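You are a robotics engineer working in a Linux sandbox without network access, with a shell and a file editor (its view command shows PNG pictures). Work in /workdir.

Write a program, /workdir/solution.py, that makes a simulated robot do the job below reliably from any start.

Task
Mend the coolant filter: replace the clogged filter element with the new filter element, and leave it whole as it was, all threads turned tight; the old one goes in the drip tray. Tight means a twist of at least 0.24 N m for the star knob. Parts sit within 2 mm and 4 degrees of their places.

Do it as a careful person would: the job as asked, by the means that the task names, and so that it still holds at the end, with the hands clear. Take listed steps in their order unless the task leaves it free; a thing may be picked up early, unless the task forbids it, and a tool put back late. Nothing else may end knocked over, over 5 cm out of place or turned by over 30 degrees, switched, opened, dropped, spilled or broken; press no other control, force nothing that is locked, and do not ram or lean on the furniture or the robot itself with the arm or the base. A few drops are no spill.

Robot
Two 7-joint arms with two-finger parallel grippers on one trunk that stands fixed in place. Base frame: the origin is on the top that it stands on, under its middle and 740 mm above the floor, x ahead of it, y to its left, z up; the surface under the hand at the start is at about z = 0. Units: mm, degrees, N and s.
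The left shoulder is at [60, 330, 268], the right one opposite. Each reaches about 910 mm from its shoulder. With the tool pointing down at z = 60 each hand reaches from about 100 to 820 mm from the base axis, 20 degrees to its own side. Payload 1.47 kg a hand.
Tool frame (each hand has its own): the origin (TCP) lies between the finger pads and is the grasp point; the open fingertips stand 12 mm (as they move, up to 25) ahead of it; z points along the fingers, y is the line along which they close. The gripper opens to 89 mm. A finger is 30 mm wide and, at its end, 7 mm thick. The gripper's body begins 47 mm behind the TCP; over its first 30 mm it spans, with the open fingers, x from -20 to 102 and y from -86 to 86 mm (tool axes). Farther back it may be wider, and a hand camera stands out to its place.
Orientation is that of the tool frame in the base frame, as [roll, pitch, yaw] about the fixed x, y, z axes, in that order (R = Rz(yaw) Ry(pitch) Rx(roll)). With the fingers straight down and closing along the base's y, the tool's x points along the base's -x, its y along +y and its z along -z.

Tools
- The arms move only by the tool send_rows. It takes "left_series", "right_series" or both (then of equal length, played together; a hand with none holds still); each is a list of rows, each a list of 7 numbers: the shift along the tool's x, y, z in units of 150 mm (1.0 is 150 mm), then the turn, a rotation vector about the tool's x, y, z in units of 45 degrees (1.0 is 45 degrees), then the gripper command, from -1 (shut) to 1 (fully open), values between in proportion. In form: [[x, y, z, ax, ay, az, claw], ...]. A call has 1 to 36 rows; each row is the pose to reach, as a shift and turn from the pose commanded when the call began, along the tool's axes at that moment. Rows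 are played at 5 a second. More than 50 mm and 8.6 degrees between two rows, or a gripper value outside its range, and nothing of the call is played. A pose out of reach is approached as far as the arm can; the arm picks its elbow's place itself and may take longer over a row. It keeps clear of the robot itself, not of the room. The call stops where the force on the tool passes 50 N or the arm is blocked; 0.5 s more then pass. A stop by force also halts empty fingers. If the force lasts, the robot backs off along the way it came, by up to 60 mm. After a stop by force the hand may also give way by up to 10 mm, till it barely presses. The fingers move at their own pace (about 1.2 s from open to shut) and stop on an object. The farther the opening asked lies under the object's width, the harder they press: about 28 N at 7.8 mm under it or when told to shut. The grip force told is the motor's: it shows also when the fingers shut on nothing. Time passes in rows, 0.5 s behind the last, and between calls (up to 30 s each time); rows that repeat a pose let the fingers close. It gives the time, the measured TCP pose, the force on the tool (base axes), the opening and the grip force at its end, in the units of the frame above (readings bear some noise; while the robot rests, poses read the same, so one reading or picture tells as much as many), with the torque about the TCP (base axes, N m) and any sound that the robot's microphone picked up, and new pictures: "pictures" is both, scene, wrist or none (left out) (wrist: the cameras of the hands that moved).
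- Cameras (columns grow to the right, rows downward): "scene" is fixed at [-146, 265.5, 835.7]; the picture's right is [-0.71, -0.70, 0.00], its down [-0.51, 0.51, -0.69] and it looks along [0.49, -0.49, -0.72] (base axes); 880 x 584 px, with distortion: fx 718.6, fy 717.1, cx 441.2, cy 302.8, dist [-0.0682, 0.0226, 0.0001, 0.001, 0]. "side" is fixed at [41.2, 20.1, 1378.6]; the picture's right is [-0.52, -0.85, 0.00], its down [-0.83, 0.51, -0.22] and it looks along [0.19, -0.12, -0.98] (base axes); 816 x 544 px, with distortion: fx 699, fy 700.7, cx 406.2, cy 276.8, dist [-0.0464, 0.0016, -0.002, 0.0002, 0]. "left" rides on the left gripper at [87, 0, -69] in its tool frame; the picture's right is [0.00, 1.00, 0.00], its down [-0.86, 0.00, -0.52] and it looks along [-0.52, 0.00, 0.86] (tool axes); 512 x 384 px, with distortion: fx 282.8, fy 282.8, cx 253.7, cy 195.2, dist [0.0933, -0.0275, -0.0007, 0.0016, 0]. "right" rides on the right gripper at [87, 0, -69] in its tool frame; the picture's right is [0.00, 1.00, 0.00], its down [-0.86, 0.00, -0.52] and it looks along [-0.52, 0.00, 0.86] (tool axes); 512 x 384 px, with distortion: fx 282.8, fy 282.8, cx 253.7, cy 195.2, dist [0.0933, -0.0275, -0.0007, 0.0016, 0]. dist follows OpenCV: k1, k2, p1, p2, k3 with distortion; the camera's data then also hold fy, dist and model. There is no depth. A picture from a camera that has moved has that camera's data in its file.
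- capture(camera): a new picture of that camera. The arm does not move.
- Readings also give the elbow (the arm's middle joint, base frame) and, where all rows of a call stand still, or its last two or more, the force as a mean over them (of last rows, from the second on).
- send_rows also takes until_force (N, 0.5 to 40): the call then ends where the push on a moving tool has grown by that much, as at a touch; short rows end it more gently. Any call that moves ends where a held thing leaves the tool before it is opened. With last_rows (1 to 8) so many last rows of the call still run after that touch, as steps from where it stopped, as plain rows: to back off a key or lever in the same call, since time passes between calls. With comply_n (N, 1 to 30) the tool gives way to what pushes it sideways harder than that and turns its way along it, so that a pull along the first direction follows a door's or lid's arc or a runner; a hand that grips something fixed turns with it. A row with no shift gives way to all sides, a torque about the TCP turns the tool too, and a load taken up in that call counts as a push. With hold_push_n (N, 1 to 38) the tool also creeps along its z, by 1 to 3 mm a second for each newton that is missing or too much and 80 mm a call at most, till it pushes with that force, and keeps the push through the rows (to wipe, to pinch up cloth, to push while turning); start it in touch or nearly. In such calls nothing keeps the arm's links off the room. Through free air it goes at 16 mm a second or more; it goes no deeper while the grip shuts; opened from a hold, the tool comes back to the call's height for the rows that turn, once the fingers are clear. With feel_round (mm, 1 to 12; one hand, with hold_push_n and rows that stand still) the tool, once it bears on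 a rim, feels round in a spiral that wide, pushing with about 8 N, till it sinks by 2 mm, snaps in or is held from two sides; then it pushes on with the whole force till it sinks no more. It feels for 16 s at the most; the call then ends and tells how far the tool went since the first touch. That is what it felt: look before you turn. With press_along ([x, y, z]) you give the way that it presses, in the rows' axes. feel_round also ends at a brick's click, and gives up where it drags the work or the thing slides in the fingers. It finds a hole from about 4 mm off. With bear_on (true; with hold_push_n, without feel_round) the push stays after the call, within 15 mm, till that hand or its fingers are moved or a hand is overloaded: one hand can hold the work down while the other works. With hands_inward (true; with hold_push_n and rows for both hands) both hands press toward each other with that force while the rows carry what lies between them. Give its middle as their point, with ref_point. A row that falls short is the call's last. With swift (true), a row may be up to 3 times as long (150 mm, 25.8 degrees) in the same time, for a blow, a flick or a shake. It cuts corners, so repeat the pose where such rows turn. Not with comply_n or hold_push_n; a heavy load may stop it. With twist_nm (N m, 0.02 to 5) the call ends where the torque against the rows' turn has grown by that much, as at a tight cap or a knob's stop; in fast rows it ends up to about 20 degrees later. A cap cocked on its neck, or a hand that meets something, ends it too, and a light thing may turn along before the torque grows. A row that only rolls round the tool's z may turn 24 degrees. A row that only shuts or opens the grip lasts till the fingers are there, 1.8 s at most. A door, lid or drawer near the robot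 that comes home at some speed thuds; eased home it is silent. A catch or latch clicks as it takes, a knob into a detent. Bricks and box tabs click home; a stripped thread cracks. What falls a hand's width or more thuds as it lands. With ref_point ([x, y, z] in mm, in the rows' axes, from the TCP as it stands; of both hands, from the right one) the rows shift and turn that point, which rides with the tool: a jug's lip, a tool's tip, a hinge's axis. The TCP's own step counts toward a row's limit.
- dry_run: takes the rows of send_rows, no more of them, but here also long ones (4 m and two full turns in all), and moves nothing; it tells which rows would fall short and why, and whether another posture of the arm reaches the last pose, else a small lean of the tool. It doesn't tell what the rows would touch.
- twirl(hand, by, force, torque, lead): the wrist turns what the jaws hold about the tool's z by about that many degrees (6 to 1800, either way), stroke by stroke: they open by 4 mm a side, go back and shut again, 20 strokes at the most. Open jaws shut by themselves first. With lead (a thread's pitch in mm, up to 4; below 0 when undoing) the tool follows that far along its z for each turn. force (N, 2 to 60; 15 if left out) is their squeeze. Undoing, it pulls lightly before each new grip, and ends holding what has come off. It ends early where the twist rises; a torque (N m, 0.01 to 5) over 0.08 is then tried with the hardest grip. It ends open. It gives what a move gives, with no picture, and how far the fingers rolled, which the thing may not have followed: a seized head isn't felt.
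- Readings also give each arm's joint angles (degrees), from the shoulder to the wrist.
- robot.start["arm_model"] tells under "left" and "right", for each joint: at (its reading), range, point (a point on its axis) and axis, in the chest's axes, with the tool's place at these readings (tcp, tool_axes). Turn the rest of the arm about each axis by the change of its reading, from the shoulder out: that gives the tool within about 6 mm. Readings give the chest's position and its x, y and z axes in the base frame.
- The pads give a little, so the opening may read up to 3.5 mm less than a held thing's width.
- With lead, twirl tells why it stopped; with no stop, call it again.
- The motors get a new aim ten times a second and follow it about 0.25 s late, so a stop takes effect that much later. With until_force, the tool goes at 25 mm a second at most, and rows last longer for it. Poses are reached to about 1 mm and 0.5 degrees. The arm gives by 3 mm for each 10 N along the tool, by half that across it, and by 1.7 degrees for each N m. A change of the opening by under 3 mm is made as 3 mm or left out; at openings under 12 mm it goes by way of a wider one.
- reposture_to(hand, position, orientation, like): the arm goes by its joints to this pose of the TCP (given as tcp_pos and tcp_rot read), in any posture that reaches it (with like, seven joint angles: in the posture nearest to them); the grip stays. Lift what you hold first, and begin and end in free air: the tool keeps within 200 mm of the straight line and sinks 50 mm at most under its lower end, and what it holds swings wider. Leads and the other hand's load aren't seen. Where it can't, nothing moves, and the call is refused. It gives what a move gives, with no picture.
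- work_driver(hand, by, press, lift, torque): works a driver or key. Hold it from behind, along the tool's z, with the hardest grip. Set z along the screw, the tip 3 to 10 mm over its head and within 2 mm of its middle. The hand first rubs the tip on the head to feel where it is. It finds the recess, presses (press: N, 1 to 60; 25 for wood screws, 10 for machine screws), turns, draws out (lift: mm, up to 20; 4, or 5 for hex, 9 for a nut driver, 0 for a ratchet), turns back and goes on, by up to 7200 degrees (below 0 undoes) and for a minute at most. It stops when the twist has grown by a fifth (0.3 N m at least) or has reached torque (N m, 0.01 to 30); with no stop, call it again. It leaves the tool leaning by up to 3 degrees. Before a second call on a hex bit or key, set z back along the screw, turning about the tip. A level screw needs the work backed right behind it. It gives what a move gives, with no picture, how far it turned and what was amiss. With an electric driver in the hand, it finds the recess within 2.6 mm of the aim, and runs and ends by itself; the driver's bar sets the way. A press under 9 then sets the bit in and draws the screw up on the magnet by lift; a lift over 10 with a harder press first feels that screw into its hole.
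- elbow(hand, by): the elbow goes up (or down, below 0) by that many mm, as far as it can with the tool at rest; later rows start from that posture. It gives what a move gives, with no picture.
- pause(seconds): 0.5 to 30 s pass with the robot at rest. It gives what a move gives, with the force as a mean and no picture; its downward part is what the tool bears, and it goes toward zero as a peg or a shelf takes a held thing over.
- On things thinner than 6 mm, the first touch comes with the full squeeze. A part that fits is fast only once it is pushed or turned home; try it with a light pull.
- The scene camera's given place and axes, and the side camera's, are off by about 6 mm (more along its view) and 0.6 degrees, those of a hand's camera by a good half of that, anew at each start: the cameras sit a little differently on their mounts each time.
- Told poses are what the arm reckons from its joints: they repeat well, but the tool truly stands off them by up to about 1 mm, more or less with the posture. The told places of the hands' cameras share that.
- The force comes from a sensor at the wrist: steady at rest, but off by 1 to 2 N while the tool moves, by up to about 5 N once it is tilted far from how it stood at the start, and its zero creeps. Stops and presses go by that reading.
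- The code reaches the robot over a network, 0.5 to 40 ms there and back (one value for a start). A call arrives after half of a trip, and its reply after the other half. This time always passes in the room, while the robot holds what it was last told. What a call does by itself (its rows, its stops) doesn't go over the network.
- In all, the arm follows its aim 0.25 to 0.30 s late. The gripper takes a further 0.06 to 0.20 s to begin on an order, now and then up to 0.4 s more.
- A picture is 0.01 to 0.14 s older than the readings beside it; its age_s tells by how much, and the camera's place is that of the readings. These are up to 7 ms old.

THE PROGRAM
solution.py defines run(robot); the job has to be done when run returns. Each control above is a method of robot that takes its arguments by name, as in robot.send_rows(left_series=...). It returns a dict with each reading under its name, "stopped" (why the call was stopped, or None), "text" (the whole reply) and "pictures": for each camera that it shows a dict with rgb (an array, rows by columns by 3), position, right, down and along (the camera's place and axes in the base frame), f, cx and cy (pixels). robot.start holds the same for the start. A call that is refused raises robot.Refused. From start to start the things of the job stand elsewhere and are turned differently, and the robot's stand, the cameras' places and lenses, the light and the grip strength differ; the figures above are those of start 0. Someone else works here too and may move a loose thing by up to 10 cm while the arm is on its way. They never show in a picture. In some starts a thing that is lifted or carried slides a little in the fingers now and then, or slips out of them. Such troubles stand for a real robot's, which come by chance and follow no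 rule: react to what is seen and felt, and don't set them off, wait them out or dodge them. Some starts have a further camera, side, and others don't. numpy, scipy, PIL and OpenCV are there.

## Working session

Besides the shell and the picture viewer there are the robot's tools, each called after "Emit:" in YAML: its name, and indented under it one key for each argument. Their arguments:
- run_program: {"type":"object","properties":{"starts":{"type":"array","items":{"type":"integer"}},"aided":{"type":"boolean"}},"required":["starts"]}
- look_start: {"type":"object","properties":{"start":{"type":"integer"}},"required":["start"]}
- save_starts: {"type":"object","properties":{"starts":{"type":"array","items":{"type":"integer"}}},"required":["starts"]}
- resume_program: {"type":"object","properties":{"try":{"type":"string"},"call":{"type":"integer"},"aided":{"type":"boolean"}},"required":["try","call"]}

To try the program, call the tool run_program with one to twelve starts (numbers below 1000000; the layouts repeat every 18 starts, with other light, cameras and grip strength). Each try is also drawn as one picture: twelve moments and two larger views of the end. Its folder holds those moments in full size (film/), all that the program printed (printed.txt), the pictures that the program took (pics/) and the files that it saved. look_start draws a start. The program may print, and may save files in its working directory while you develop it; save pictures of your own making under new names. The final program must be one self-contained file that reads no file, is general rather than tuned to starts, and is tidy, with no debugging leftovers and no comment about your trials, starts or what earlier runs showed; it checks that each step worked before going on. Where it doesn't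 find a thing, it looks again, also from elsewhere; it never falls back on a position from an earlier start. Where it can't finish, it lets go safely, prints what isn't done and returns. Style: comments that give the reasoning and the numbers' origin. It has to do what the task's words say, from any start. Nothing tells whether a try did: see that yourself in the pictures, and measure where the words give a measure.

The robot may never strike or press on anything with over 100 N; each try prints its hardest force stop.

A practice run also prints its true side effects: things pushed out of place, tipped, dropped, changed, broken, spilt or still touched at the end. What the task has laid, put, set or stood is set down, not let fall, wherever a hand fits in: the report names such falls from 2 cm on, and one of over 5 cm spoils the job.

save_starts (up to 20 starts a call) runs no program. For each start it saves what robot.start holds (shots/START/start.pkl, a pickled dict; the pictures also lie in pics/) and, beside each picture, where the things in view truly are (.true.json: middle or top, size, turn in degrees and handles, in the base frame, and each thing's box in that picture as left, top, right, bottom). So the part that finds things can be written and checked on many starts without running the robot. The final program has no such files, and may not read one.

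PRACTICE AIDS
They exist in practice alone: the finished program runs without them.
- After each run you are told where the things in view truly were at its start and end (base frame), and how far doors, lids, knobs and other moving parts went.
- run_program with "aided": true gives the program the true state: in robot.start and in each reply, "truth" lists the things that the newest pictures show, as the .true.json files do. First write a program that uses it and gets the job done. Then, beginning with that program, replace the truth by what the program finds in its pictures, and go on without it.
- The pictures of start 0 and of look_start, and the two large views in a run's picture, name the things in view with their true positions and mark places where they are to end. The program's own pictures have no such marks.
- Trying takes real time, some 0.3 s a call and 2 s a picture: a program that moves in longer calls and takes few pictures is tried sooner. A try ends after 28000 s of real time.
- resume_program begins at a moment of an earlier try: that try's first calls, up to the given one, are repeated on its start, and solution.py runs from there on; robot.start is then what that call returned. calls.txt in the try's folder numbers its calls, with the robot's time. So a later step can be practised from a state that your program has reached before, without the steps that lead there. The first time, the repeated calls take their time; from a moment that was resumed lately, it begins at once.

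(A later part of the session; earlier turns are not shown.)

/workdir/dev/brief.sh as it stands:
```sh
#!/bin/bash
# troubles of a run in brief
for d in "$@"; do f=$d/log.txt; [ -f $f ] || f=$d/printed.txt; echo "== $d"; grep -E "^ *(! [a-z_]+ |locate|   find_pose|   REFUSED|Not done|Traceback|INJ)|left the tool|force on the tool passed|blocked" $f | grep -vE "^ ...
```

```bash
cd /workdir && cut -c1-210 runs/025_start104/log.txt | head -150
```

```text
Finding the things
> survey call 0
survey = None P(70.4 190.3 0.0 y0 t0.0)P(268.7 -288.4 0.0 y20 t0.0)P(139.4 -71.0 0.0 y0 t0.0)P(305.0 315.0 0.0 y4 t0.0)
> calibrate call 1
   REFUSED reposture_to it found no way there; nothing moved
      SEEN new filter element [132.0, -69.0, 28.0] tilt 0 None
      SEEN filter housing [80.0, 190.0, 71.0] tilt 0 None
      SEEN star knob [80.0, 190.0, 132.0] tilt 0 None
      SEEN sealing collar [80.0, 190.0, 116.0] tilt 0 None
calibrate = None P(79.6 189.2 0.0 y-0 t0.0)[-0.01, 3.27, 1.68, 0.54, 0.06, 0.14]P(79.7 189.3 121.0 y-1 t0.0)
Taking the star knob off
> pick KNOB call 21
   lastlook KNOB match 0.88 shift [ 0.1 -0.3]
 reach_for KNOB = None P(79.7 189.0 121.0 y0 t0.0) q[ 87  14   1 112   0  54 148] lean 0
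 > unscrew call 27
  #28 twirl t107 P(79.7 189.7 152.5 y1 t0.7) op 51.1 F [-0.1  0.1  0.4]  ['fingers rolled: -360.0', 'strokes: 7'] [ 72  15  17 112  -4  54  90]
  #29 twirl t171 P(79.4 189.7 153.9 y22 t1.2) op 51.4 F [-0.2  0.   0.6]  ['fingers rolled: -303.0', 'strokes: 6'] [ 36  25  58 110 -24  60  83]
  #30 elbow t172 P(79.4 189.7 154.1 y22 t1.2) op 51.4 F [-0.1 -0.1  0.6]   [ 57  17  34 110 -11  56  74]
  #31 twirl t203 P(79.8 189.9 154.8 y43 t1.1) op 39.5 F [-0.2  0.   0.2] the arm has no room for the strokes ['fingers rolled: -3.0', 'strokes: 3'] [ 24  44  79 108 -46  70  76]
  #32 twirl t233 P(79.4 189.7 155.0 y42 t1.1) op 39.9 F [-0.1 -0.2  0.3] the arm has no room for the strokes ['fingers rolled: -6.0', 'strokes: 3'] [ 23  62  91 106 -62  84  85]
  #33 twirl t263 P(79.3 189.7 155.8 y42 t1.1) op 39.5 F [-0.5 -0.3  0.3] the arm has no room for the strokes ['fingers rolled: -6.0', 'strokes: 3'] [ 27  85 106 104 -81 105  91]
  #34 twirl t293 P(79.5 190.0 156.6 y41 t1.2) op 39.2 F [-0.4 -0.2  0.2] the arm has no room for the strokes ['fingers rolled: -6.0', 'strokes: 3'] [ 25  77 101 105 -74  98  90]
  #35 twirl t322 P(79.3 189.6 156.7 y41 t1.0) op 38.5 F [-0.4  0.5  0.1] the arm has no room for the strokes ['fingers rolled: -3.0', 'strokes: 3'] [ 22  56  88 107 -58  80  84]
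  #36 twirl t352 P(79.0 189.8 157.2 y39 t1.0) op 38.5 F [-0.3  0.   0.5] the arm has no room for the strokes ['fingers rolled: -25.0', 'strokes: 3'] [ 26  83 105 105 -79 103  94]
  #37 twirl t389 P(79.5 190.2 157.6 y15 t1.0) op 39.5 F [ 0.  -0.9  0.3] the arm has no room for the strokes ['fingers rolled: -44.0', 'strokes: 4'] [ 23  69  96 106 -69  91 116]
 ! unscrew Lost the knob does not come off
! pick Lost the knob does not come off
#39 send_rows t391 P(77.8 190.8 176.5 y15 t0.9) op 55.3 F [-0.3 -0.1  0.3]  ['right hand out of reach, approached as far as the arm can: row 1 (row 1: the arm would meet the other arm; short by 10.0 mm and 0.0 
> locate KNOB call 39
 #40 send_rows t392 P(77.8 190.7 176.5 y15 t0.9) op 55.3 F [-0.2 -0.2  0.4]  ['stops so far: 1'] 
   REFUSED reposture_to it found no way there; nothing moved
 #42 reposture_to t394 P(42.6 86.1 73.1 y84 t26.7) op 55.3 F [-0.3  0.1  0. ]  ['stops so far: 1'] 
 #43 reposture_to t396 P(76.3 109.1 215.1 y133 t0.2) op 55.3 F [-0.4 -0.2  0.2]  ['stops so far: 1'] 
 #44 send_rows t397 P(76.5 109.2 214.9 y133 t0.2) op 55.3 F [-0.4 -0.2  0.2]  ['stops so far: 1'] 
 #45 reposture_to t399 P(77.6 149.7 215.0 y-142 t0.1) op 55.3 F [-0.3 -0.1  0.1]  ['stops so far: 1'] 
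 #46 send_rows t400 P(77.6 149.5 214.8 y-142 t0.1) op 55.3 F [-0.4 -0.1  0.1]  ['stops so far: 1'] 
 seen_on_rod ( ) KNOB = True P(79.6 189.2 121.0 y0 t0.0)
locate KNOB = None P(79.6 189.2 121.0 y0 t0.0) mid [ 79.6 189.2 131.9] az 0 TRUE star knob[80, 190, 135]/-53/0
> pick KNOB call 46
  #47 send_rows t401 P(77.6 149.6 214.9 y-142 t0.1) op 55.3 F [-0.4 -0.1  0. ]  ['stops so far: 1'] 
  #48 reposture_to t404 P(144.1 107.4 176.5 y125 t0.2) op 55.3 F [-0.5  0.   0.3]  ['stops so far: 1'] 
  #49 reposture_to t406 P(181.2 105.2 202.8 y32 t0.0) op 55.3 F [-0.2 -0.1  0.2]  ['stops so far: 1'] 
  #50 reposture_to t409 P(79.7 189.4 187.3 y-60 t0.1) op 55.3 F [-0.2  0.   0.1]  ['stops so far: 1'] 
  #51 send_rows t410 P(79.6 189.4 171.5 y-60 t0.1) op 55.3 F [-0.4  0.   0. ]  ['stops so far: 1'] 
  #52 send_rows t410 P(79.5 189.3 171.5 y-60 t0.1) op 55.3 F [-0.5  0.   0.2]  ['stops so far: 1'] 
   lastlook KNOB match 0.80 shift None
  #53 send_rows t412 P(79.4 189.1 152.0 y-60 t0.1) op 55.3 F [-0.2  0.1  0.2]  ['stops so far: 1'] 
 reach_for KNOB = None P(79.6 189.2 121.0 y0 t0.0) q[ 86  14   2 112  -1  54 148] lean -0
 > unscrew call 53
  #54 twirl t450 P(80.1 189.7 152.4 y40 t0.1) op 39.2 F [-0.3  0.   0.2] the arm has no room for the strokes ['stops so far: 1', 'fingers rolled: -103.0', 'strokes: 5'] [ 72  15  17 112  -5  54  52]
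  #55 twirl t480 P(80.2 189.8 152.0 y41 t0.2) op 38.8 F [-0.3  0.1  0.3] the arm has no room for the strokes ['stops so far: 1', 'fingers rolled: -3.0', 'strokes: 3'] [ 70  15  19 112  -6  54  51]
  #56 twirl t510 P(80.3 190.0 151.6 y40 t0.2) op 38.5 F [-0.1 -0.2  0.3] the arm has no room for the strokes ['stops so far: 1', 'fingers rolled: -3.0', 'strokes: 3'] [ 68  15  21 112  -7  54  52]
  #57 twirl t540 P(79.8 190.0 151.9 y41 t0.1) op 34.3 F [0.  0.  0.4] the arm has no room for the strokes ['stops so far: 1', 'fingers rolled: -21.0', 'strokes: 3'] [ 22  60  90 107 -61  82  86]
  #58 twirl t608 P(80.0 189.5 152.5 y41 t0.3) op 51.1 F [-0.1 -0.2  0.1]  ['stops so far: 1', 'fingers rolled: -360.0', 'strokes: 6'] [ 28  32  69 111 -35  61  71]
  #59 twirl t676 P(80.1 189.5 154.0 y41 t0.3) op 51.1 F [ 0.1 -0.2  0.1]  ['stops so far: 1', 'fingers rolled: -360.0', 'strokes: 6'] [ 42  21  51 112 -19  56  60]
  #60 twirl t744 P(79.9 190.0 156.7 y41 t1.1) op 51.1 F [0.3 0.  0.2]  ['stops so far: 1', 'fingers rolled: -360.0', 'strokes: 6'] [ 50  19  41 110 -14  57  56]
  #61 twirl t767 P(80.4 189.8 162.3 y41 t0.9) op 34.3 F [0.4 0.  0. ] it has come off its thread and is still held ['stops so far: 1', 'fingers rolled: -120.0', 'strokes: 2'] [ 52  18  40 110 -13  58  56]
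 #62 send_rows t768 P(80.4 189.7 162.1 y41 t0.9) op 34.3 F [0.4 0.  0. ]  ['stops so far: 1'] 
 #63 send_rows t769 P(79.9 189.9 187.4 y41 t0.9) op 34.3 F [ 0.2  0.  -0.2]  ['stops so far: 1'] 
> park call 63
  #64 reposture_to t770 P(155.2 95.1 151.4 y41 t2.9) op 34.3 F [ 0.3 -0.1  0.1]  ['stops so far: 1'] 
  #65 reposture_to t772 P(213.7 -18.2 115.2 y37 t2.9) op 34.3 F [0.1 0.  0. ]  ['stops so far: 1'] 
INJ KNOB P(213.7 -18.2 115.2 y37 t2.9)
  #66 send_rows t773 P(214.2 -17.1 125.0 y38 t24.0) op 34.3 F [ 0.3 -0.1  0.1]  ['stops so far: 1'] 
  #67 send_rows t774 P(213.8 -17.2 125.0 y38 t24.3) op 42.3 F [ 0.3 -0.2  0.2]  ['heard: thud', 'stops so far: 1'] 
  #68 send_rows t776 P(214.4 -17.5 125.2 y37 t2.8) op 0.0 F [0.3 0.  0.1]  ['stops so far: 1'] 
 ! bring_over Lost the star knob slipped out
! park Lost the star knob slipped out
#70 send_rows t781 P(214.3 -17.4 125.1 y37 t2.8) op 56.7 F [0.2 0.1 0.2]  ['stops so far: 1'] 
> locate KNOB call 70
 #71 send_rows t781 P(213.5 -17.1 150.0 y37 t2.7) op 56.7 F [0.3 0.3 0. ]  ['stops so far: 1'] 
 #72 reposture_to t783 P(196.8 -53.4 300.2 y64 t0.1) op 56.7 F [0.2 0.2 0.1]  ['stops so far: 1'] 
      MOVED star knob [170.0, 0.0, 14.0] tilt 51 [ 80. 190. 135.]
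      SEEN drip tray [270.0, -286.0, 15.0] tilt 0 None
 #73 send_rows t784 P(196.8 -53.3 300.0 y64 t0.1) op 56.7 F [0.3 0.1 0.3]  ['stops so far: 1'] 
 #74 reposture_to t787 P(196.4 -53.1 299.8 y-176 t0.1) op 56.7 F [ 0.3 -0.1  0.4]  ['stops so far: 1'] 
 #75 send_rows t788 P(196.4 -53.1 299.8 y-176 t0.1) op 56.7 F [0.3 0.  0.4]  ['stops so far: 1'] 
 #76 reposture_to t793 P(196.9 -53.2 299.7 y-56 t0.1) op 56.7 F [0.2 0.  0.3]  ['stops so far: 1'] 
 #77 send_rows t794 P(196.9 -53.2 299.7 y-56 t0.1) op 56.7 F [0.2 0.  0.3]  ['stops so far: 1'] 
 #78 reposture_to t795 P(194.9 -42.2 139.4 y-58 t0.1) op 56.7 F [0.3 0.1 0.3]  ['stops so far: 1'] 
 #79 send_rows t796 P(195.1 -42.0 139.8 y-58 t0.1) op 56.7 F [0.4 0.1 0.5]  ['stops so far: 1'] 
 #80 reposture_to t798 P(202.3 37.7 140.0 y47 t0.0) op 56.7 F [0.3 0.  0.2]  ['stops so far: 1'] 
 #81 send_rows t799 P(202.2 37.4 139.8 y47 t0.0) op 56.7 F [0.4 0.  0.1]  ['stops so far: 1'] 
 #82 reposture_to t801 P(146.3 45.1 140.2 y117 t0.3) op 56.7 F [0.5 0.  0.2]  ['stops so far: 1'] 
 #83 send_rows t801 P(146.1 45.2 140.3 y117 t0.3) op 56.7 F [ 0.6 -0.1  0.3]  ['stops so far: 1'] 
 #84 reposture_to t803 P(137.0 55.9 140.2 y-178 t0.2) op 56.7 F [0.1 0.1 0.4]  ['stops so far: 1'] 
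 #85 send_rows t804 P(136.9 55.8 140.2 y-178 t0.2) op 56.7 F [0.2 0.1 0.3]  ['stops so far: 1'] 
   find_pose 1 4 views [168.3   0.7] (0.86 P(175.2 -8.7 6.6 y127 t50.0)) 
locate KNOB = None P(175.2 -8.7 6.6 y127 t50.0) mid [170.2  -2.   13.6] az 127 TRUE star knob[170, 0, 14]/63/51
Taking the sealing collar off
> pick COLLAR call 85
  #86 send_rows t806 P(137.0 55.8 140.1 y-178 t0.2) op 42.0 F [0.1 0.2 0.4]  ['stops so far: 1'] 
  #87 reposture_to t811 P(79.9 189.2 179.6 y-20 t0.1) op 41.6 F [0.1 0.1 0.4]  ['stops so far: 1'] 
  #88 send_rows t812 P(79.2 189.2 152.5 y-20 t0.1) op 41.6 F [0.3 0.3 0.6]  ['stops so far: 1'] 
  #89 send_rows t813 P(79.1 189.1 152.9 y-20 t0.1) op 41.6 F [0.3 0.3 0.5]  ['stops so far: 1'] 
   lastlook COLLAR match 0.64 shift [-1.1  0.5]
  #90 send_rows t813 P(78.9 189.1 148.4 y-20 t0.1) op 41.6 F [0.4 0.1 0.5]  ['stops so far: 1'] 
  #91 send_rows t814 P(78.6 190.5 138.9 y-20 t0.1) op 41.6 F [0.1 0.  0.5]  ['stops so far: 1'] 
 reach_for COLLAR = None P(78.6 189.7 112.0 y-0 t0.0) q[ 88  15   0 113   0  52 108] lean -0
 #92 send_rows t816 P(79.0 190.2 139.6 y-20 t0.4) op 22.0 F [0.2 0.1 0.4]  ['stops so far: 1'] 
 #93 send_rows t817 P(78.1 190.0 179.0 y-20 t0.3) op 22.0 F [0.2 0.1 0.1]  ['stops so far: 1'] 
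> park call 93
  #94 reposture_to t819 P(155.5 101.1 158.5 y-1 t4.5) op 22.0 F [0.2 0.2 0.3]  ['stops so far: 1'] 
  #95 reposture_to t820 P(209.6 -7.3 123.5 y15 t4.4) op 22.0 F [0.2 0.2 0.5]  ['stops so far: 1'] 
  #96 reposture_to t822 P(240.3 -140.0 72.3 y30 t0.4) op 22.0 F [0.3 0.3 0.4]  ['stops so far: 1'] 
 bring_over .. .. (-0.00) 45.28 30 = P(239.9 -139.3 27.6 y30 t0.4)  q[ 26 -26  24 169  18  36   4]
 #97 send_rows t823 P(240.3 -139.5 72.4 y30 t0.4) op 22.0 F [0.3 0.2 0.4]  ['stops so far: 1'] 
  #98 send_rows t825 P(239.8 -139.0 40.3 y30 t0.4) op 22.0 F [0.2 0.  0.4]  ['stops so far: 1'] 
  #99 send_rows t828 P(239.3 -139.3 25.6 y30 t0.4) op 22.0 F [ 0.1 -0.2  1. ] stopped in row 12 TOUCH ['stops so far: 1'] 
 lower P(239.9 -139.3 27.6 y30 t0.4) = -2.02 
  #100 send_rows t829 P(239.3 -139.3 25.6 y30 t0.4) op 41.6 F [ 0.1 -0.3  0.5]  ['stops so far: 1'] 
  #101 send_rows t830 P(239.5 -140.0 72.8 y30 t0.4) op 41.6 F [ 0.  -0.1  0.2]  ['stops so far: 1'] 
 let_go = P(239.5 -140.0 -2.0 y50 t0.3) 
Taking the filter housing off
> pick HOUSING call 101
  #102 send_rows t831 P(239.7 -140.0 72.7 y30 t0.4) op 77.7 F [0.2 0.1 0.2]  ['stops so far: 1'] 
  #103 reposture_to t833 P(214.4 -34.8 80.9 y15 t4.7) op 77.7 F [ 0.2 -0.2  0.1]  ['stops so far: 1'] 
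  #104 reposture_to t835 P(140.7 56.1 133.8 y-1 t4.5) op 77.7 F [0.3 0.1 0.4]  ['stops so far: 1'] 
  #105 reposture_to t836 P(79.6 189.6 231.0 y-20 t0.1) op 77.7 F [0.1 0.1 0.2]  ['stops so far: 1'] 
  #106 send_rows t838 P(79.4 188.3 136.1 y-20 t0.1) op 77.7 F [ 0.3 -0.1  0.4]  ['stops so far: 1'] 
  #107 send_rows t839 P(79.4 188.6 136.2 y-20 t0.1) op 77.7 F [ 0.3 -0.1  0.5]  ['stops so far: 1'] 
   lastlook HOUSING match 0.89 shift [-0.6  0.2]
  #108 send_rows t839 P(79.3 189.2 131.5 y-20 t0.1) op 77.7 F [ 0.2 -0.1  0.6]  ['stops so far: 1'] 
  #109 send_rows t841 P(78.7 189.3 107.7 y-20 t0.4) op 77.7 F [0.2 0.  0.4]  ['stops so far: 1'] 
 reach_for HOUSING = None P(79.0 189.4 30.0 y-0 t0.0) q[ 84  18   4 115  -1  48 109] lean 0
 #110 send_rows t843 P(79.2 190.1 108.0 y-20 t0.4) op 58.1 F [0.2 0.  0.7]  ['stops so far: 1'] 
 #111 send_rows t846 P(78.7 189.5 230.7 y-20 t0.4) op 58.1 F [ 0.2  0.  -1.1]  ['stops so far: 1'] 
> park call 111
  #112 reposture_to t847 P(72.4 123.8 193.0 y7 t0.4) op 58.1 F [ 0.1  0.2 -1.2]  ['stops so far: 1'] 
  #113 reposture_to t849 P(193.8 55.4 173.5 y20 t0.6) op 58.1 F [ 0.   0.1 -1.1]  ['stops so far: 1'] 
  #114 reposture_to t850 P(276.5 -42.8 151.1 y33 t0.6) op 58.1 F [-0.1  0.  -1. ]  ['stops so far: 1'] 
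  #115 reposture_to t852 P(329.4 -130.4 123.2 y60 t0.1) op 58.1 F [-0.2  0.  -0.9]  ['stops so far: 1'] 
 bring_over .. .. (-0.00) 45.07 30 = P(329.6 -129.8 78.2 y60 t0.1)  q[ 37 -17   0 153   0  44 -23]
      SEEN sealing collar [241.0, -138.0, 5.0] tilt 0 None
 #116 send_rows t852 P(329.3 -129.9 123.2 y60 t0.1) op 58.1 F [-0.2  0.  -1.1]  ['stops so far: 1'] 
  #117 send_rows t854 P(329.8 -129.5 89.7 y60 t0.2) op 58.1 F [ 0.1 -0.3 -1. ]  ['stops so far: 1'] 
  #118 send_rows t857 P(329.9 -129.8 77.8 y60 t0.3) op 58.1 F [0.6 0.  0.3] stopped in row 11 TOUCH ['stops so far: 1'] 
 lower P(329.6 -129.8 78.2 y60 t0.1) = -0.41 
  #119 send_rows t858 P(329.9 -129.8 77.7 y60 t0.3) op 78.4 F [ 0.3 -0.1  0.5]  ['stops so far: 1'] 
  #120 send_rows t860 P(329.7 -130.0 124.0 y60 t0.4) op 78.4 F [0.1 0.1 0.4]  ['stops so far: 1'] 
 let_go = P(330.4 -130.0 -0.2 y80 t0.1) 
Taking the pressure plate off
> pick PLATE call 120
  #121 send_rows t861 P(329.7 -130.0 123.7 y60 t0.3) op 43.8 F [ 0.  -0.1  0.4]  ['stops so far: 1'] 
  #122 reposture_to t863 P(306.7 -69.7 164.2 y33 t0.4) op 43.8 F [-0.2  0.1  0.3]  ['stops so far: 1'] 
  #123 reposture_to t865 P(154.9 54.6 108.5 y7 t0.2) op 43.8 F [ 0.3 -0.2  0.4]  ['stops so far: 1'] 
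  #124 reposture_to t867 P(79.4 189.5 184.3 y-20 t0.1) op 43.8 F [ 0.  -0.2  0.3]  ['stops so far: 1'] 
  #125 send_rows t868 P(80.0 188.3 136.2 y-20 t0.1) op 43.8 F [-0.1 -0.4 -0.1]  ['stops so far: 1'] 
      SEEN pressure plate [80.0, 190.0, 99.0] tilt 0 None
      SEEN filter housing [331.0, -128.0, 41.0] tilt 0 None
```

```bash
cd /workdir && ls runs/025_start119 runs/025_start119/pics | head -100; N=20 ./dev/brief.sh runs/025_start119 runs/025_start115 runs/025_start114
```

```text
runs/025_start119:
calls.txt
film
film.png
log.txt
pics
pose1.pkl
printed.txt
solution.py

runs/025_start119/pics:
000_left.json
000_left.png
000_right.json
000_right.png
000_scene.json
000_scene.png
000_side.json
000_side.png
004_right.json
004_right.png
007_right.json
007_right.png
009_right.json
009_right.png
012_right.json
012_right.png
014_right.json
014_right.png
017_right.json
017_right.png
019_right.json
019_right.png
024_right.json
024_right.png
057_right.json
057_right.png
067_right.json
067_right.png
084_right.json
084_right.png
086_right.json
086_right.png
089_right.json
089_right.png
091_right.json
091_right.png
093_right.json
093_right.png
095_right.json
095_right.png
099_right.json
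099_right.png
104_right.json
104_right.png
112_right.json
112_right.png
120_right.json
120_right.png
129_right.json
129_right.png
138_right.json
138_right.png
146_right.json
146_right.png
153_right.json
153_right.png
156_right.json
156_right.png
158_right.json
158_right.png
175_right.json
175_right.png
177_right.json
177_right.png
180_right.json
180_right.png
182_right.json
182_right.png
184_right.json
184_right.png
186_right.json
186_right.png
189_right.json
189_right.png
191_right.json
191_right.png
193_right.json
193_right.png
195_right.json
195_right.png
197_right.json
197_right.png
200_right.json
200_right.png
202_right.json
202_right.png
205_right.json
205_right.png
207_right.json
== runs/025_start119
INJ COLLAR P(210.5 50.3 72.9 y60 t0.4)
 ! bring_over Lost the sealing collar slipped out
! park Lost the sealing collar slipped out
   find_pose 1 4 views [146.5  25.1] (0.78 P(147.1 24.9 -0.7 y14 t0.0)) 
locate COLLAR = None P(147.1 24.9 0.0 y0 t0.0) mid [147.1  24.9   4.5] az 0 TRUE sealing c[149, 26, 5]/-97/0
INJ NEW P(265.4 -135.8 212.7 y34 t9.8)
 ! bring_over Lost the new element slipped out
! thread Lost the new element slipped out
! locate Trouble the new element is nowhere to be seen
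! locate Trouble the new element is nowhere to be seen
! locate Trouble the new element is nowhere to be seen
! locate Trouble the new element is nowhere to be seen
Not done: fitting the new element and all that follows it, because the new element is nowhere to be seen.
== runs/025_start115
INJ OLD P(344.3 16.5 309.6 y46 t0.1)
 ! bring_over Lost the clogged element slipped out
! discard Lost the clogged element slipped out
   find_pose 1 4 views [311.4  -3.7] (0.86 P(284.8 -21.2 20.8 y-146 t89.9)) 
locate OLD = None P(284.8 -21.2 20.8 y-146 t89.9) mid [308.1  -5.7  20.9] az 34 TRUE clogged e[308, -6, 21]/-56/90
! park Lost the clogged element may not stand as it should
   find_pose 2 4 views [ 402.4 -297.3] (0.86 P(404.2 -327.5 20.1 y90 t90.0)) 
locate OLD = None P(404.2 -327.5 20.1 y90 t90.0) mid [ 404.  -299.5   20.1] az 90 TRUE clogged e[404, -300, 21]/-180/90
! park Lost the clogged element may not stand as it should
   find_pose 3 4 views [ 399.3 -338.6] (0.85 P(399.1 -338.3 -1.1 y-50 t0.1)) 
locate OLD = None P(399.0 -338.2 0.0 y0 t0.0) mid [ 399.  -338.2   28. ] az 0 TRUE 
INJ OLD P(465.9 -110.2 154.0 y0 t0.2)
 ! bring_over Lost the clogged element slipped out
! discard Lost the clogged element slipped out
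   find_pose 4 4 views [ 449.4 -126.1] (0.79 P(448.3 -124.1 4.2 y-151 t0.0)) 
locate OLD = None P(448.3 -124.1 4.2 y-151 t0.0) mid [ 448.3 -124.1   32.2] az 29 TRUE clogged e[450, -125, 32]/-89/180
INJ HOUSING P(184.2 80.5 234.4 y67 t0.2)
 ! bring_over Lost the filter housing slipped out
! thread Lost the filter housing slipped out
   REFUSED reposture_to it found no way there; nothing moved
== runs/025_start114
INJ KNOB P(310.2 -110.5 75.9 y30 t0.7)
 ! bring_over Lost the star knob slipped out
! park Lost the star knob slipped out
   find_pose 1 4 views [ 730.5 -399.4] (0.50 P(726.1 -393.2 8.7 y168 t50.1)) 
   REFUSED reposture_to it found no way there; nothing moved
   REFUSED reposture_to it found no way there; nothing moved
   find_pose 2 5 views [-189.9  183.9] (0.31 P(-205.7 192.9 0.5 y34 t0.0)) 
   find_pose 3 4 views [230.3 -90.7] (0.57 P(238.4 -96.6 23.2 y70 t0.0)) 
   find_pose 4 4 views [-217.9  -46.9] (0.24 P(-195.4 -50.1 0.5 y25 t0.0)) 
   REFUSED reposture_to it found no way there; nothing moved
   find_pose 5 3 views [-244.5 -457.8] (0.17 P(-253.7 -419.4 7.9 y-57 t50.0)) 
   find_pose 6 9 views [ 677.8 -575.3] (0.34 P(687.4 -584.5 7.5 y150 t49.9)) 
   REFUSED reposture_to it found no way there; nothing moved
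   REFUSED reposture_to it found no way there; nothing moved
   REFUSED reposture_to it found no way there; nothing moved
   find_pose 7 9 views [-141.8  267.2] (0.52 P(-156.2 255.1 21.4 y-141 t0.6)) 
! locate Trouble the star knob is nowhere to be seen
   find_pose 8 3 views [-312.5  143. ] (0.26 P(-327.9 149.6 7.3 y59 t50.0)) 
   REFUSED reposture_to it found no way there; nothing moved
   REFUSED reposture_to it found no way there; nothing moved
```

```bash
cd /workdir && cut -c1-230 runs/025_start104/log.txt | sed -n 150,200p; cat runs/025_start104/printed.txt | tail -20; tail -30 runs/025_start115/log.txt | cut -c1-220; cat runs/025_start115/printed.txt | tail
```

```text
      SEEN filter housing [331.0, -128.0, 41.0] tilt 0 None
      SEEN clogged filter element [80.0, 190.0, 64.0] tilt 0 None
  #126 send_rows t869 P(79.7 188.4 137.3 y-20 t0.1) op 43.8 F [-0.1 -0.2  0.1]  ['stops so far: 1'] 
   lastlook PLATE match 0.88 shift [-1.6  0.7]
  #127 send_rows t869 P(78.2 189.6 132.8 y-20 t0.1) op 43.8 F [-0.1 -0.1  0.2]  ['stops so far: 1'] 
  #128 send_rows t870 P(78.5 190.3 123.2 y-20 t0.0) op 43.8 F [ 0.1 -0.1  0.5]  ['stops so far: 1'] 
 reach_for PLATE = None P(78.0 189.9 92.0 y-0 t0.0) q[ 85  17   3 114  -1  50 109] lean -0
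 #129 send_rows t872 P(78.5 190.2 123.0 y-20 t0.1) op 17.8 F [0.1 0.  0.5]  ['stops so far: 1'] 
 #130 send_rows t874 P(77.8 189.8 184.6 y-20 t0.1) op 17.8 F [ 0.1  0.  -0.3]  ['stops so far: 1'] 
> park call 130
  #131 reposture_to t876 P(29.8 132.8 233.8 y-1 t14.1) op 17.8 F [ 0.  -0.1 -0.2]  ['stops so far: 1'] 
  #132 reposture_to t877 P(34.1 77.4 192.9 y13 t13.2) op 17.8 F [-0.1 -0.2 -0.2]  ['stops so far: 1'] 
  #133 reposture_to t879 P(190.1 -42.6 165.4 y26 t9.6) op 17.8 F [0.  0.1 0.1]  ['stops so far: 1'] 
  #134 reposture_to t880 P(241.1 -176.9 129.9 y41 t12.0) op 17.8 F [ 0.  -0.1  0.2]  ['stops so far: 1'] 
  #135 reposture_to t882 P(292.8 -225.8 131.0 y45 t8.6) op 17.8 F [-0.4 -0.1  0. ]  ['stops so far: 1'] 
  #136 reposture_to t883 P(328.4 -283.4 121.4 y50 t6.1) op 17.8 F [-0.2 -0.1 -0.1]  ['stops so far: 1'] 
 ! bring_over Lost the pressure plate slipped out
! park Lost the pressure plate slipped out
#138 send_rows t888 P(346.3 -340.1 105.7 y54 t3.1) op 57.7 F [-0.1 -0.2  0.3]  ['stops so far: 1'] 
> locate PLATE call 138
 #139 send_rows t889 P(346.4 -341.2 150.1 y54 t3.3) op 57.7 F [ 0.1 -0.1  0.4]  ['stops so far: 1'] 
 #140 reposture_to t891 P(268.3 -366.9 138.4 y30 t2.6) op 57.7 F [-0.2  0.   0.2]  ['stops so far: 1'] 
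 #141 reposture_to t892 P(292.7 -345.0 184.0 y5 t1.3) op 57.7 F [-0.4  0.   0.2]  ['stops so far: 1'] 
 #142 reposture_to t893 P(306.7 -338.6 299.9 y-22 t0.1) op 57.7 F [0.  0.2 0.4]  ['stops so far: 1'] 
      MOVED drip tray [265.0, -281.0, 15.0] tilt 0 [ 270. -286.   15.]
 #143 send_rows t894 P(306.6 -338.9 300.2 y-22 t0.1) op 57.7 F [-0.1  0.   0.4]  ['stops so far: 1'] 
 #144 reposture_to t896 P(271.1 -295.1 244.1 y32 t1.0) op 57.7 F [ 0.1 -0.1  0.4]  ['stops so far: 1'] 
 #145 reposture_to t898 P(280.5 -274.4 288.7 y85 t0.8) op 57.7 F [-0.1 -0.1  0.4]  ['stops so far: 1'] 
 #146 reposture_to t900 P(346.5 -340.5 300.3 y138 t0.1) op 57.7 F [-0.1  0.1  0.4]  ['stops so far: 1'] 
 #147 send_rows t900 P(346.3 -340.4 300.4 y138 t0.1) op 57.7 F [0.  0.1 0.4]  ['stops so far: 1'] 
 #148 reposture_to t903 P(292.3 -299.5 343.4 y45 t0.0) op 57.7 F [0.3 0.  0.3]  ['stops so far: 1'] 
 #149 reposture_to t906 P(287.9 -301.6 379.2 y-49 t0.2) op 57.7 F [-0.1  0.   0.2]  ['stops so far: 1'] 
 #150 reposture_to t908 P(346.3 -339.7 300.1 y-142 t0.1) op 57.7 F [-0.3  0.1  0.5]  ['stops so far: 1'] 
 #151 send_rows t909 P(346.3 -339.7 300.3 y-142 t0.1) op 57.7 F [-0.3  0.2  0.5]  ['stops so far: 1'] 
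 #152 reposture_to t913 P(271.2 -336.8 362.8 y-42 t1.3) op 57.7 F [0.  0.  0.3]  ['stops so far: 1'] 
 #153 reposture_to t915 P(290.8 -135.2 400.2 y58 t1.0) op 57.7 F [-0.2  0.1  0.4]  ['stops so far: 1'] 
 #154 reposture_to t917 P(340.3 -119.7 370.0 y160 t0.1) op 57.7 F [-0.3  0.1  0.4]  ['stops so far: 1'] 
 #155 send_rows t918 P(339.9 -119.6 370.1 y160 t0.0) op 57.7 F [-0.3  0.   0.5]  ['stops so far: 1'] 
 #156 reposture_to t920 P(339.6 -120.0 369.7 y70 t0.2) op 57.7 F [0.  0.1 0.3]  ['stops so far: 1'] 
 #157 send_rows t921 P(339.9 -120.2 370.1 y70 t0.1) op 57.7 F [-0.1  0.2  0.3]  ['stops so far: 1'] 
 #158 reposture_to t923 P(285.5 -117.6 321.0 y23 t0.2) op 57.7 F [0.  0.  0.5]  ['stops so far: 1'] 
 #159 reposture_to t925 P(300.8 -118.2 352.6 y-23 t0.1) op 57.7 F [0.  0.2 0.4]  ['stops so far: 1'] 
 #160 reposture_to t927 P(340.2 -120.0 369.7 y-70 t0.2) op 57.7 F [0.  0.2 0.5]  ['stops so far: 1'] 
 #161 send_rows t927 P(340.0 -120.0 369.7 y-70 t0.1) op 57.7 F [0.  0.2 0.4]  ['stops so far: 1'] 
 #162 reposture_to t929 P(276.6 -106.2 328.6 y-40 t0.0) op 57.7 F [0.  0.1 0.3]  ['stops so far: 1'] 
 #163 reposture_to t930 P(236.0 -95.4 342.6 y-10 t0.1) op 57.7 F [0.3 0.2 0.5]  ['stops so far: 1'] 
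 #164 reposture_to t932 P(340.3 -120.4 370.5 y20 t0.2) op 57.7 F [-0.2  0.2  0.3]  ['stops so far: 1'] 
 #165 send_rows t932 P(339.8 -120.3 370.3 y20 t0.2) op 57.7 F [-0.1  0.1  0.2]  ['stops so far: 1'] 
 #166 reposture_to t935 P(274.5 -192.3 370.4 y67 t0.4) op 57.7 F [-0.1  0.1  0.3]  ['stops so far: 1'] 
 #167 reposture_to t936 P(270.9 -174.2 390.8 y113 t0.6) op 57.7 F [0.  0.3 0.3]  ['stops so far: 1'] 
 #168 reposture_to t938 P(390.0 -300.6 370.4 y160 t0.2) op 57.7 F [-0.3  0.2  0.7]  ['stops so far: 1'] 
Not done: taking the pressure plate off and all that follows it, because the pressure plate is nowhere to be seen.
cpu 28
  #409 send_rows t848 P(229.4 139.7 154.4 y80 t0.2) op 22.0 F [ 0.1 -0.1  0.3] stopped in row 3 TOUCH  
 lower P(229.4 140.0 138.8 y80 t0.1) 26 = 15.60 
 #410 send_rows t852 P(229.7 138.4 138.9 y80 t0.1) op 22.0 F [ 0.5 -0.4  0.7] stopped in row 2 (right hand): it sank and bears again, or is held from two sides ['the right tool went since the first touch: [0.2, -1.0, -15
  #411 send_rows t853 P(229.8 138.5 138.9 y80 t0.1) op 22.0 F [0.2 0.1 0.3] stopped in row 3 TOUCH  
 lower P(229.7 138.4 138.8 y80 t0.1) 16 = 0.10 
 let_go = P(230.4 139.3 112.1 y40 t0.1) 
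 seen_on_rod () COLLAR = True P(229.9 140.8 112.0 y0 t0.0)
Screwing the star knob tight
> pick KNOB call 414
      MOVED sealing collar [230.0, 140.0, 117.0] tilt 0 [ 320. -130.    5.]
   lastlook KNOB match 0.86 shift [ 0.  -0.1]
 reach_for KNOB = None P(338.8 -38.6 0.0 y30 t0.0) q[ 42  10   4 143  -1  27  17] lean -0
> screw_on call 425
 > start_thread call 425
  bring_over ([229.9 140.8 128. ]) (0) (0) 30 = P(229.5 141.6 159.1 y80 t0.0)  q[ 70   8   0 113   0  58 -10]
   #430 send_rows t877 P(230.5 140.8 159.7 y80 t0.1) op 34.4 F [ 0.7 -2.4  1. ] stopped in row 10 TOUCH  
  lower P(229.5 141.6 159.1 y80 t0.0) = 0.59 
  #431 send_rows t878 P(231.4 139.9 159.3 y20 t0.1) op 34.4 F [ 2.8 -4.   2.8]   
  #432 send_rows t880 P(231.4 140.0 159.3 y20 t0.1) op 34.4 F [ 1.2 -2.8  0.8] stopped in row 4 TOUCH  
 #433 twirl t909 P(231.0 139.8 158.8 y20 t0.6) op 51.1 F [-0.2  0.  -0.4]  ['fingers rolled: 360.0', 'strokes: 4'] [ 59  10  11 117  -3  53  52]
 #434 twirl t940 P(229.9 139.3 158.0 y20 t0.7) op 51.1 F [-0.2  0.  -0.2]  ['fingers rolled: 360.0', 'strokes: 4'] [ 52  10  19 118  -4  52  53]
 #435 twirl t971 P(230.3 139.4 156.8 y19 t0.8) op 51.1 F [-0.2  0.  -0.2]  ['fingers rolled: 360.0', 'strokes: 4'] [ 47  10  24 118  -5  52  55]
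 #436 twirl t1001 P(230.2 139.8 156.0 y19 t0.6) op 51.1 F [ 0.1  0.  -0.3]  ['fingers rolled: 360.0', 'strokes: 4'] [ 45  11  26 117  -6  52  56]
 #437 twirl t1032 P(230.3 139.5 154.3 y19 t0.5) op 51.1 F [ 0.   0.  -0.2]  ['fingers rolled: 360.0', 'strokes: 4'] [ 44  11  27 118  -6  52  56]
 #438 twirl t1058 P(230.6 139.5 154.5 y120 t1.3) op 51.1 F [ 0.  -0.1 -0.5] the twist at the wrist rose to the torque asked for ['fingers rolled: 127.0', 'strokes: 4'] [ 34  12  38 118  -8  52 -44]
 > tighten call 438
   twists [0.38, 0.22, 0.48] [0.71, 0.43, 0.56, 0.58, 0.52, 0.06] op 34.7
 seen_on_rod () KNOB = True P(229.9 140.8 119.0 y0 t0.0)
Done: the new element is in, the knob is tight and the clogged element is in the tray.
cpu 34
Done: the new element is in, the knob is tight and the clogged element is in the tray.
cpu 34
```

View /workdir/runs/025_start104/film.png

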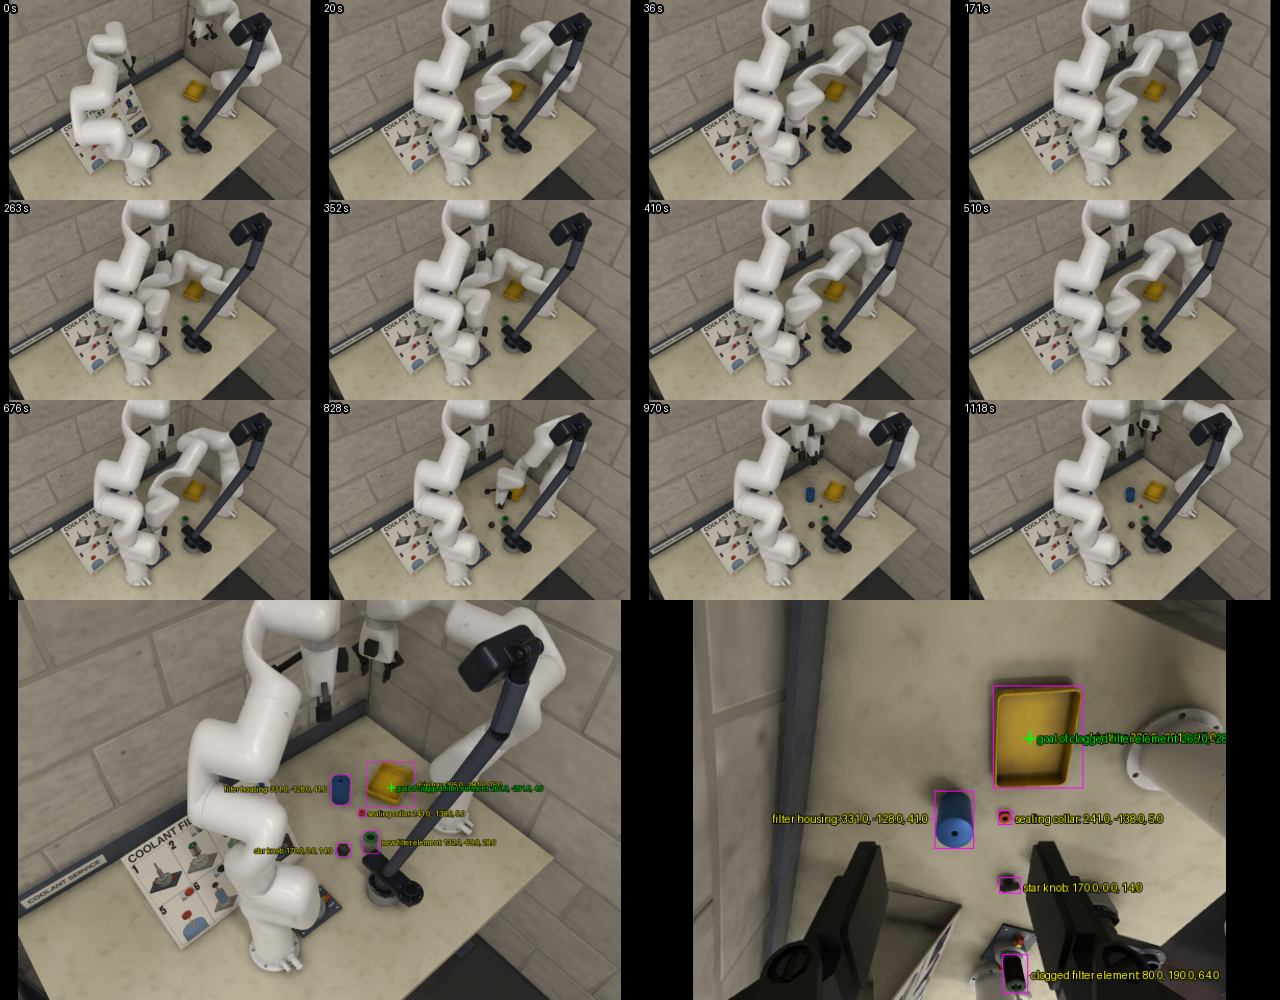

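```bash
cd /workdir && ls runs | sed 's/_start.*//' | uniq -c | tr '\n' ' '; for d in runs/01[5-9]_* runs/02[01]_* runs/025_*; do f=$d/log.txt; [ -f $f ] || f=$d/printed.txt; n=$(grep -cE "^! .* Lost the .* slipped out" $f); i=$(grep -c "^INJ" $f); if [ $n -gt $i ]; then echo "== $d $(grep -E '^(Not done|Done)' $f | cut -c1-110)"; grep -E "^INJ|^ *! [a-z_]+ Lost the .* slipped out|^locate" $f | cut -c1-150; fi; done 2>/dev/null | head -120
```

```text
      1 002       1 003       1 004       1 005       3 006       1 007       1 008       1 009       1 010       1 011       1 012       6 013      12 014       1 015       1 016       1 017       1 018       1 019      12 020      12 021       1 022       1 023       1 024      12 025 == runs/020_start11 Done: the new element is in, the knob is tight and the clogged element is in the tray.
! pick Lost the pressure plate slipped out
locate PLATE = None P(289.6 12.0 0.0 y0 t0.0) mid [289.6  12.    7. ] az 0 TRUE pressure [290, 12, 7]/-73/0
locate PLATE = None P(289.6 11.6 0.0 y0 t0.0) mid [289.6  11.6   7. ] az 0 TRUE pressure [290, 12, 7]/-73/0
== runs/020_start12 Done: the new element is in, the knob is tight and the clogged element is in the tray.
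! pick Lost the new element slipped out
locate NEW = None P(234.7 -120.4 0.0 y0 t0.0) mid [ 234.7 -120.4   28. ] az 0 TRUE new eleme[234, -119, 28]/-56/0
! pick Lost the pressure plate slipped out
locate PLATE = None P(323.5 -165.9 0.0 y0 t0.0) mid [ 323.5 -165.9    7. ] az 0 TRUE pressure [323, -164, 7]/-86/0
== runs/020_start17 Done: the new element is in, the knob is tight and the clogged element is in the tray.
locate HOUSING = None P(494.4 -329.7 28.5 y-107 t89.8) mid [ 482.3 -368.8   28.4] az -107 TRUE housing[483, -369, 29]/162/90
locate HOUSING = None P(428.6 -370.3 0.0 y0 t0.0) mid [ 428.6 -370.3   41. ] az 0 TRUE housing[430, -371, 41]/-34/0
locate KNOB = None P(418.5 -325.4 27.1 y-23 t25.7) mid [ 414.1 -323.5   17.3] az 157 TRUE star knob[411, -322, 11]/-7/0
 ! bring_over Lost the star knob slipped out
! park Lost the star knob slipped out
locate KNOB = None P(505.5 -382.3 22.4 y-167 t3.1) mid [ 504.9 -382.5   11.5] az -167 TRUE 
locate KNOB = None P(400.3 -379.6 22.2 y-163 t1.6) mid [ 400.  -379.7   11.3] az -163 TRUE star knob[399, -380, 11]/-68/180
 ! lower Lost the star knob slipped out
! park Lost the star knob slipped out
locate KNOB = None P(422.0 -348.9 21.9 y-160 t2.4) mid [ 421.6 -349.1   11. ] az -160 TRUE 
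locate KNOB = None P(395.9 -357.2 22.1 y-172 t2.3) mid [ 395.5 -357.3   11.2] az -172 TRUE 
 ! bring_over Lost the star knob slipped out
! park Lost the star knob slipped out
locate KNOB = None P(476.1 -367.2 6.1 y-27 t51.2) mid [ 483.7 -371.    12.9] az -27 TRUE star knob[484, -371, 14]/-25/51
== runs/020_start6 Not done: putting the clogged element in the tray and all that follows it, because the clogged element is not 
 ! bring_over Lost the pressure plate slipped out
! park Lost the pressure plate slipped out
locate PLATE = None P(291.8 -29.8 1.6 y72 t11.1) mid [292.2 -28.5   8.5] az 72 TRUE pressure [291, -30, 7]/-66/0
 ! bring_over Lost the clogged element slipped out
! discard Lost the clogged element slipped out
locate OLD = None P(262.8 -92.8 0.0 y0 t0.0) mid [262.8 -92.8  28. ] az 0 TRUE clogged e[262, -93, 28]/-129/0
locate OLD = None P(262.9 -93.3 0.0 y0 t0.0) mid [262.9 -93.3  28. ] az 0 TRUE clogged e[262, -93, 28]/-129/0
locate OLD = None P(262.8 -93.1 0.0 y0 t0.0) mid [262.8 -93.1  28. ] az 0 TRUE clogged e[262, -93, 28]/-129/0
locate OLD = None P(262.9 -93.2 0.0 y0 t0.0) mid [262.9 -93.2  28. ] az 0 TRUE clogged e[262, -93, 28]/-129/0
locate OLD = None P(262.7 -93.3 0.0 y0 t0.0) mid [262.7 -93.3  28. ] az 0 TRUE clogged e[262, -93, 28]/-129/0
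locate OLD = None P(262.7 -93.3 0.0 y0 t0.0) mid [262.7 -93.3  28. ] az 0 TRUE clogged e[262, -93, 28]/-129/0
locate OLD = None P(262.6 -93.1 0.0 y0 t0.0) mid [262.6 -93.1  28. ] az 0 TRUE clogged e[262, -93, 28]/-129/0
locate OLD = None P(262.7 -93.2 0.0 y0 t0.0) mid [262.7 -93.2  28. ] az 0 TRUE clogged e[262, -93, 28]/-129/0
locate OLD = None P(262.9 -93.1 0.0 y0 t0.0) mid [262.9 -93.1  28. ] az 0 TRUE clogged e[262, -93, 28]/-129/0
locate OLD = None P(263.0 -93.3 0.0 y0 t0.0) mid [263.  -93.3  28. ] az 0 TRUE clogged e[262, -93, 28]/-129/0
locate OLD = None P(262.9 -93.3 0.0 y0 t0.0) mid [262.9 -93.3  28. ] az 0 TRUE clogged e[262, -93, 28]/-129/0
locate OLD = None P(262.8 -93.3 0.0 y0 t0.0) mid [262.8 -93.3  28. ] az 0 TRUE clogged e[262, -93, 28]/-129/0
locate OLD = None P(262.9 -93.1 0.0 y0 t0.0) mid [262.9 -93.1  28. ] az 0 TRUE clogged e[262, -93, 28]/-129/0
locate OLD = None P(262.7 -93.3 0.0 y0 t0.0) mid [262.7 -93.3  28. ] az 0 TRUE clogged e[262, -93, 28]/-129/0
locate OLD = None P(262.9 -93.0 0.0 y0 t0.0) mid [262.9 -93.   28. ] az 0 TRUE clogged e[262, -93, 28]/-129/0
== runs/021_start100 Done: the new element is in, the knob is tight and the clogged element is in the tray.
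! pick Lost the filter housing slipped out
locate HOUSING = None P(348.2 -231.4 30.0 y0 t0.0) mid [ 348.2 -231.4   71. ] az 0 TRUE housing[347, -233, 71]/-44/0
 ! bring_over Lost the pressure plate slipped out
! park Lost the pressure plate slipped out
locate PLATE = None P(430.6 -196.5 0.0 y0 t0.0) mid [ 430.6 -196.5    7. ] az 0 TRUE pressure [429, -199, 7]/-33/0
! pick Lost the new element slipped out
locate NEW = None P(525.2 -257.7 0.0 y0 t0.0) mid [ 525.2 -257.7   28. ] az 0 TRUE new eleme[523, -259, 28]/143/0
== runs/021_start101 Done: the new element is in, the knob is tight and the clogged element is in the tray.
 ! bring_over Lost the clogged element slipped out
! discard Lost the clogged element slipped out
locate OLD = None P(394.8 -330.1 0.0 y0 t0.0) mid [ 394.8 -330.1   28. ] az 0 TRUE clogged e[391, -330, 28]/-86/0
locate OLD = None P(320.8 -301.1 0.0 y0 t0.0) mid [ 320.8 -301.1   28. ] az 0 TRUE clogged e[317, -301, 28]/-87/0
== runs/021_start104 Not done: screwing the star knob tight and all that follows it, because the star knob did not meet the bench.
locate KNOB = None P(290.8 -61.5 0.0 y0 t0.0) mid [290.8 -61.5  10.9] az 0 TRUE star knob[290, -60, 11]/-90/0
 ! bring_over Lost the star knob slipped out
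! screw_on Lost the star knob slipped out
locate KNOB = None P(223.4 54.6 21.7 y75 t0.0) mid [223.4  54.6  10.8] az 75 TRUE star knob[222, 56, 11]/36/180
locate KNOB = None P(313.3 -63.9 0.0 y0 t0.0) mid [313.3 -63.9  10.9] az 0 TRUE star knob[309, -60, 17]/-121/90
locate KNOB = None P(306.4 -66.3 6.1 y-2 t49.8) mid [314.7 -66.6  13.1] az -2 TRUE star knob[314, -63, 17]/-120/90
locate KNOB = None P(205.1 -34.1 5.6 y81 t49.9) mid [206.4 -25.9  12.6] az 81 TRUE star knob[207, -23, 14]/87/51
 ! bring_over Lost the star knob slipped out
! park Lost the star knob slipped out
locate KNOB = None P(110.1 -128.3 21.5 y-69 t0.0) mid [ 110.1 -128.3   10.6] az -69 TRUE star knob[109, -126, 11]/-66/180
locate KNOB = None P(212.3 -26.4 16.8 y-27 t89.9) mid [202.6 -21.4  16.7] az 153 TRUE star knob[201, -19, 17]/60/90
== runs/021_start107 Not done: putting the clogged element in the tray and all that follows it, because the hand has no room.
 ! bring_over Lost the clogged element slipped out
! discard Lost the clogged element slipped out
locate OLD = None P(505.4 -341.6 20.3 y51 t90.0) mid [ 487.9 -363.5   20.3] az -129 TRUE clogged e[488, -363, 21]/143/90
== runs/025_start104 Not done: taking the pressure plate off and all that follows it, because the pressure plate is nowhere to be s
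locate KNOB = None P(79.6 189.2 121.0 y0 t0.0) mid [ 79.6 189.2 131.9] az 0 TRUE star knob[80, 190, 135]/-53/0
INJ KNOB P(213.7 -18.2 115.2 y37 t2.9)
 ! bring_over Lost the star knob slipped out
! park Lost the star knob slipped out
locate KNOB = None P(175.2 -8.7 6.6 y127 t50.0) mid [170.2  -2.   13.6] az 127 TRUE star knob[170, 0, 14]/63/51
 ! bring_over Lost the pressure plate slipped out
! park Lost the pressure plate slipped out
== runs/025_start116 Done: the new element is in, the knob is tight and the clogged element is in the tray.
! pick Lost the filter housing slipped out
locate HOUSING = None P(348.1 -233.7 30.0 y0 t0.0) mid [ 348.1 -233.7   71. ] az 0 TRUE housing[346, -233, 71]/-46/0
 ! bring_over Lost the pressure plate slipped out
! park Lost the pressure plate slipped out
locate PLATE = None P(345.4 -83.6 0.0 y0 t0.0) mid [345.4 -83.6   7. ] az 0 TRUE pressure [344, -83, 7]/-16/0
INJ PLATE P(373.4 -88.6 134.4 y-7 t0.5)
 ! bring_over Lost the pressure plate slipped out
! thread Lost the pressure plate slipped out
locate PLATE = None P(453.7 -72.6 13.1 y159 t0.1) mid [453.7 -72.6   6.1] az 159 TRUE pressure [452, -72, 7]/-175/180
locate PLATE = None P(339.0 45.5 13.0 y47 t0.0) mid [339.   45.5   6. ] az -133 TRUE pressure [338, 46, 7]/49/180
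locate PLATE = None P(378.7 9.0 0.0 y0 t0.0) mid [378.7   9.    7. ] az 0 TRUE pressure [377, 9, 7]/38/0
INJ HOUSING P(348.6 -233.7 231.1 y20 t0.1)
 ! bring_over Lost the filter housing slipped out
! thread Lost the filter housing slipped out
locate HOUSING = None P(348.1 -233.7 48.0 y0 t0.0) mid [ 348.1 -233.7   89. ] az 0 TRUE housing[352, -234, 91]/-24/14
INJ KNOB P(389.5 -166.8 145.7 y-5 t1.4)
 ! bring_over Lost the star knob slipped out
! park Lost the star knob slipped out
locate KNOB = None P(361.3 -74.3 22.4 y-153 t0.1) mid [361.3 -74.3  11.5] az -153 TRUE star knob[359, -74, 11]/168/180
locate KNOB = None P(404.7 -89.4 17.3 y-61 t90.0) mid [410.  -98.9  17.3] az -61 TRUE star knob[409, -99, 17]/29/90
locate KNOB = None P(315.8 -43.1 0.0 y0 t0.0) mid [315.8 -43.1  10.9] az 0 TRUE star knob[314, -43, 11]/-90/0
== runs/025_start117 Done: the new element is in, the knob is tight and the clogged element is in the tray.
INJ KNOB P(319.3 -70.1 76.0 y60 t0.5)
 ! bring_over Lost the star knob slipped out
! park Lost the star knob slipped out
locate KNOB = None P(315.0 -47.9 17.3 y64 t90.0) mid [319.8 -38.1  17.3] az 64 TRUE star knob[320, -36, 17]/63/90
! pick Lost the clogged element slipped out
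locate OLD = None P(179.9 -11.4 36.0 y0 t0.0) mid [179.9 -11.4  64. ] az 0 TRUE clogged e[180, -10, 64]/-61/0
locate KNOB = None P(318.6 -69.3 0.0 y0 t0.0) mid [318.6 -69.3  10.9] az 0 TRUE star knob[319, -68, 11]/-91/0
INJ KNOB P(180.5 -12.0 189.6 y40 t0.2)
  ! bring_over Lost the star knob slipped out
 ! start_thread Lost the star knob slipped out
! screw_on Lost the star knob slipped out
locate KNOB = None P(395.0 108.7 6.7 y35 t49.6) mid [401.8 113.5  13.7] az 35 TRUE star knob[402, 116, 14]/109/51
locate KNOB = None P(321.7 -73.3 0.0 y0 t0.0) mid [321.7 -73.3  10.9] az 0 TRUE star knob[322, -72, 11]/-28/0
```

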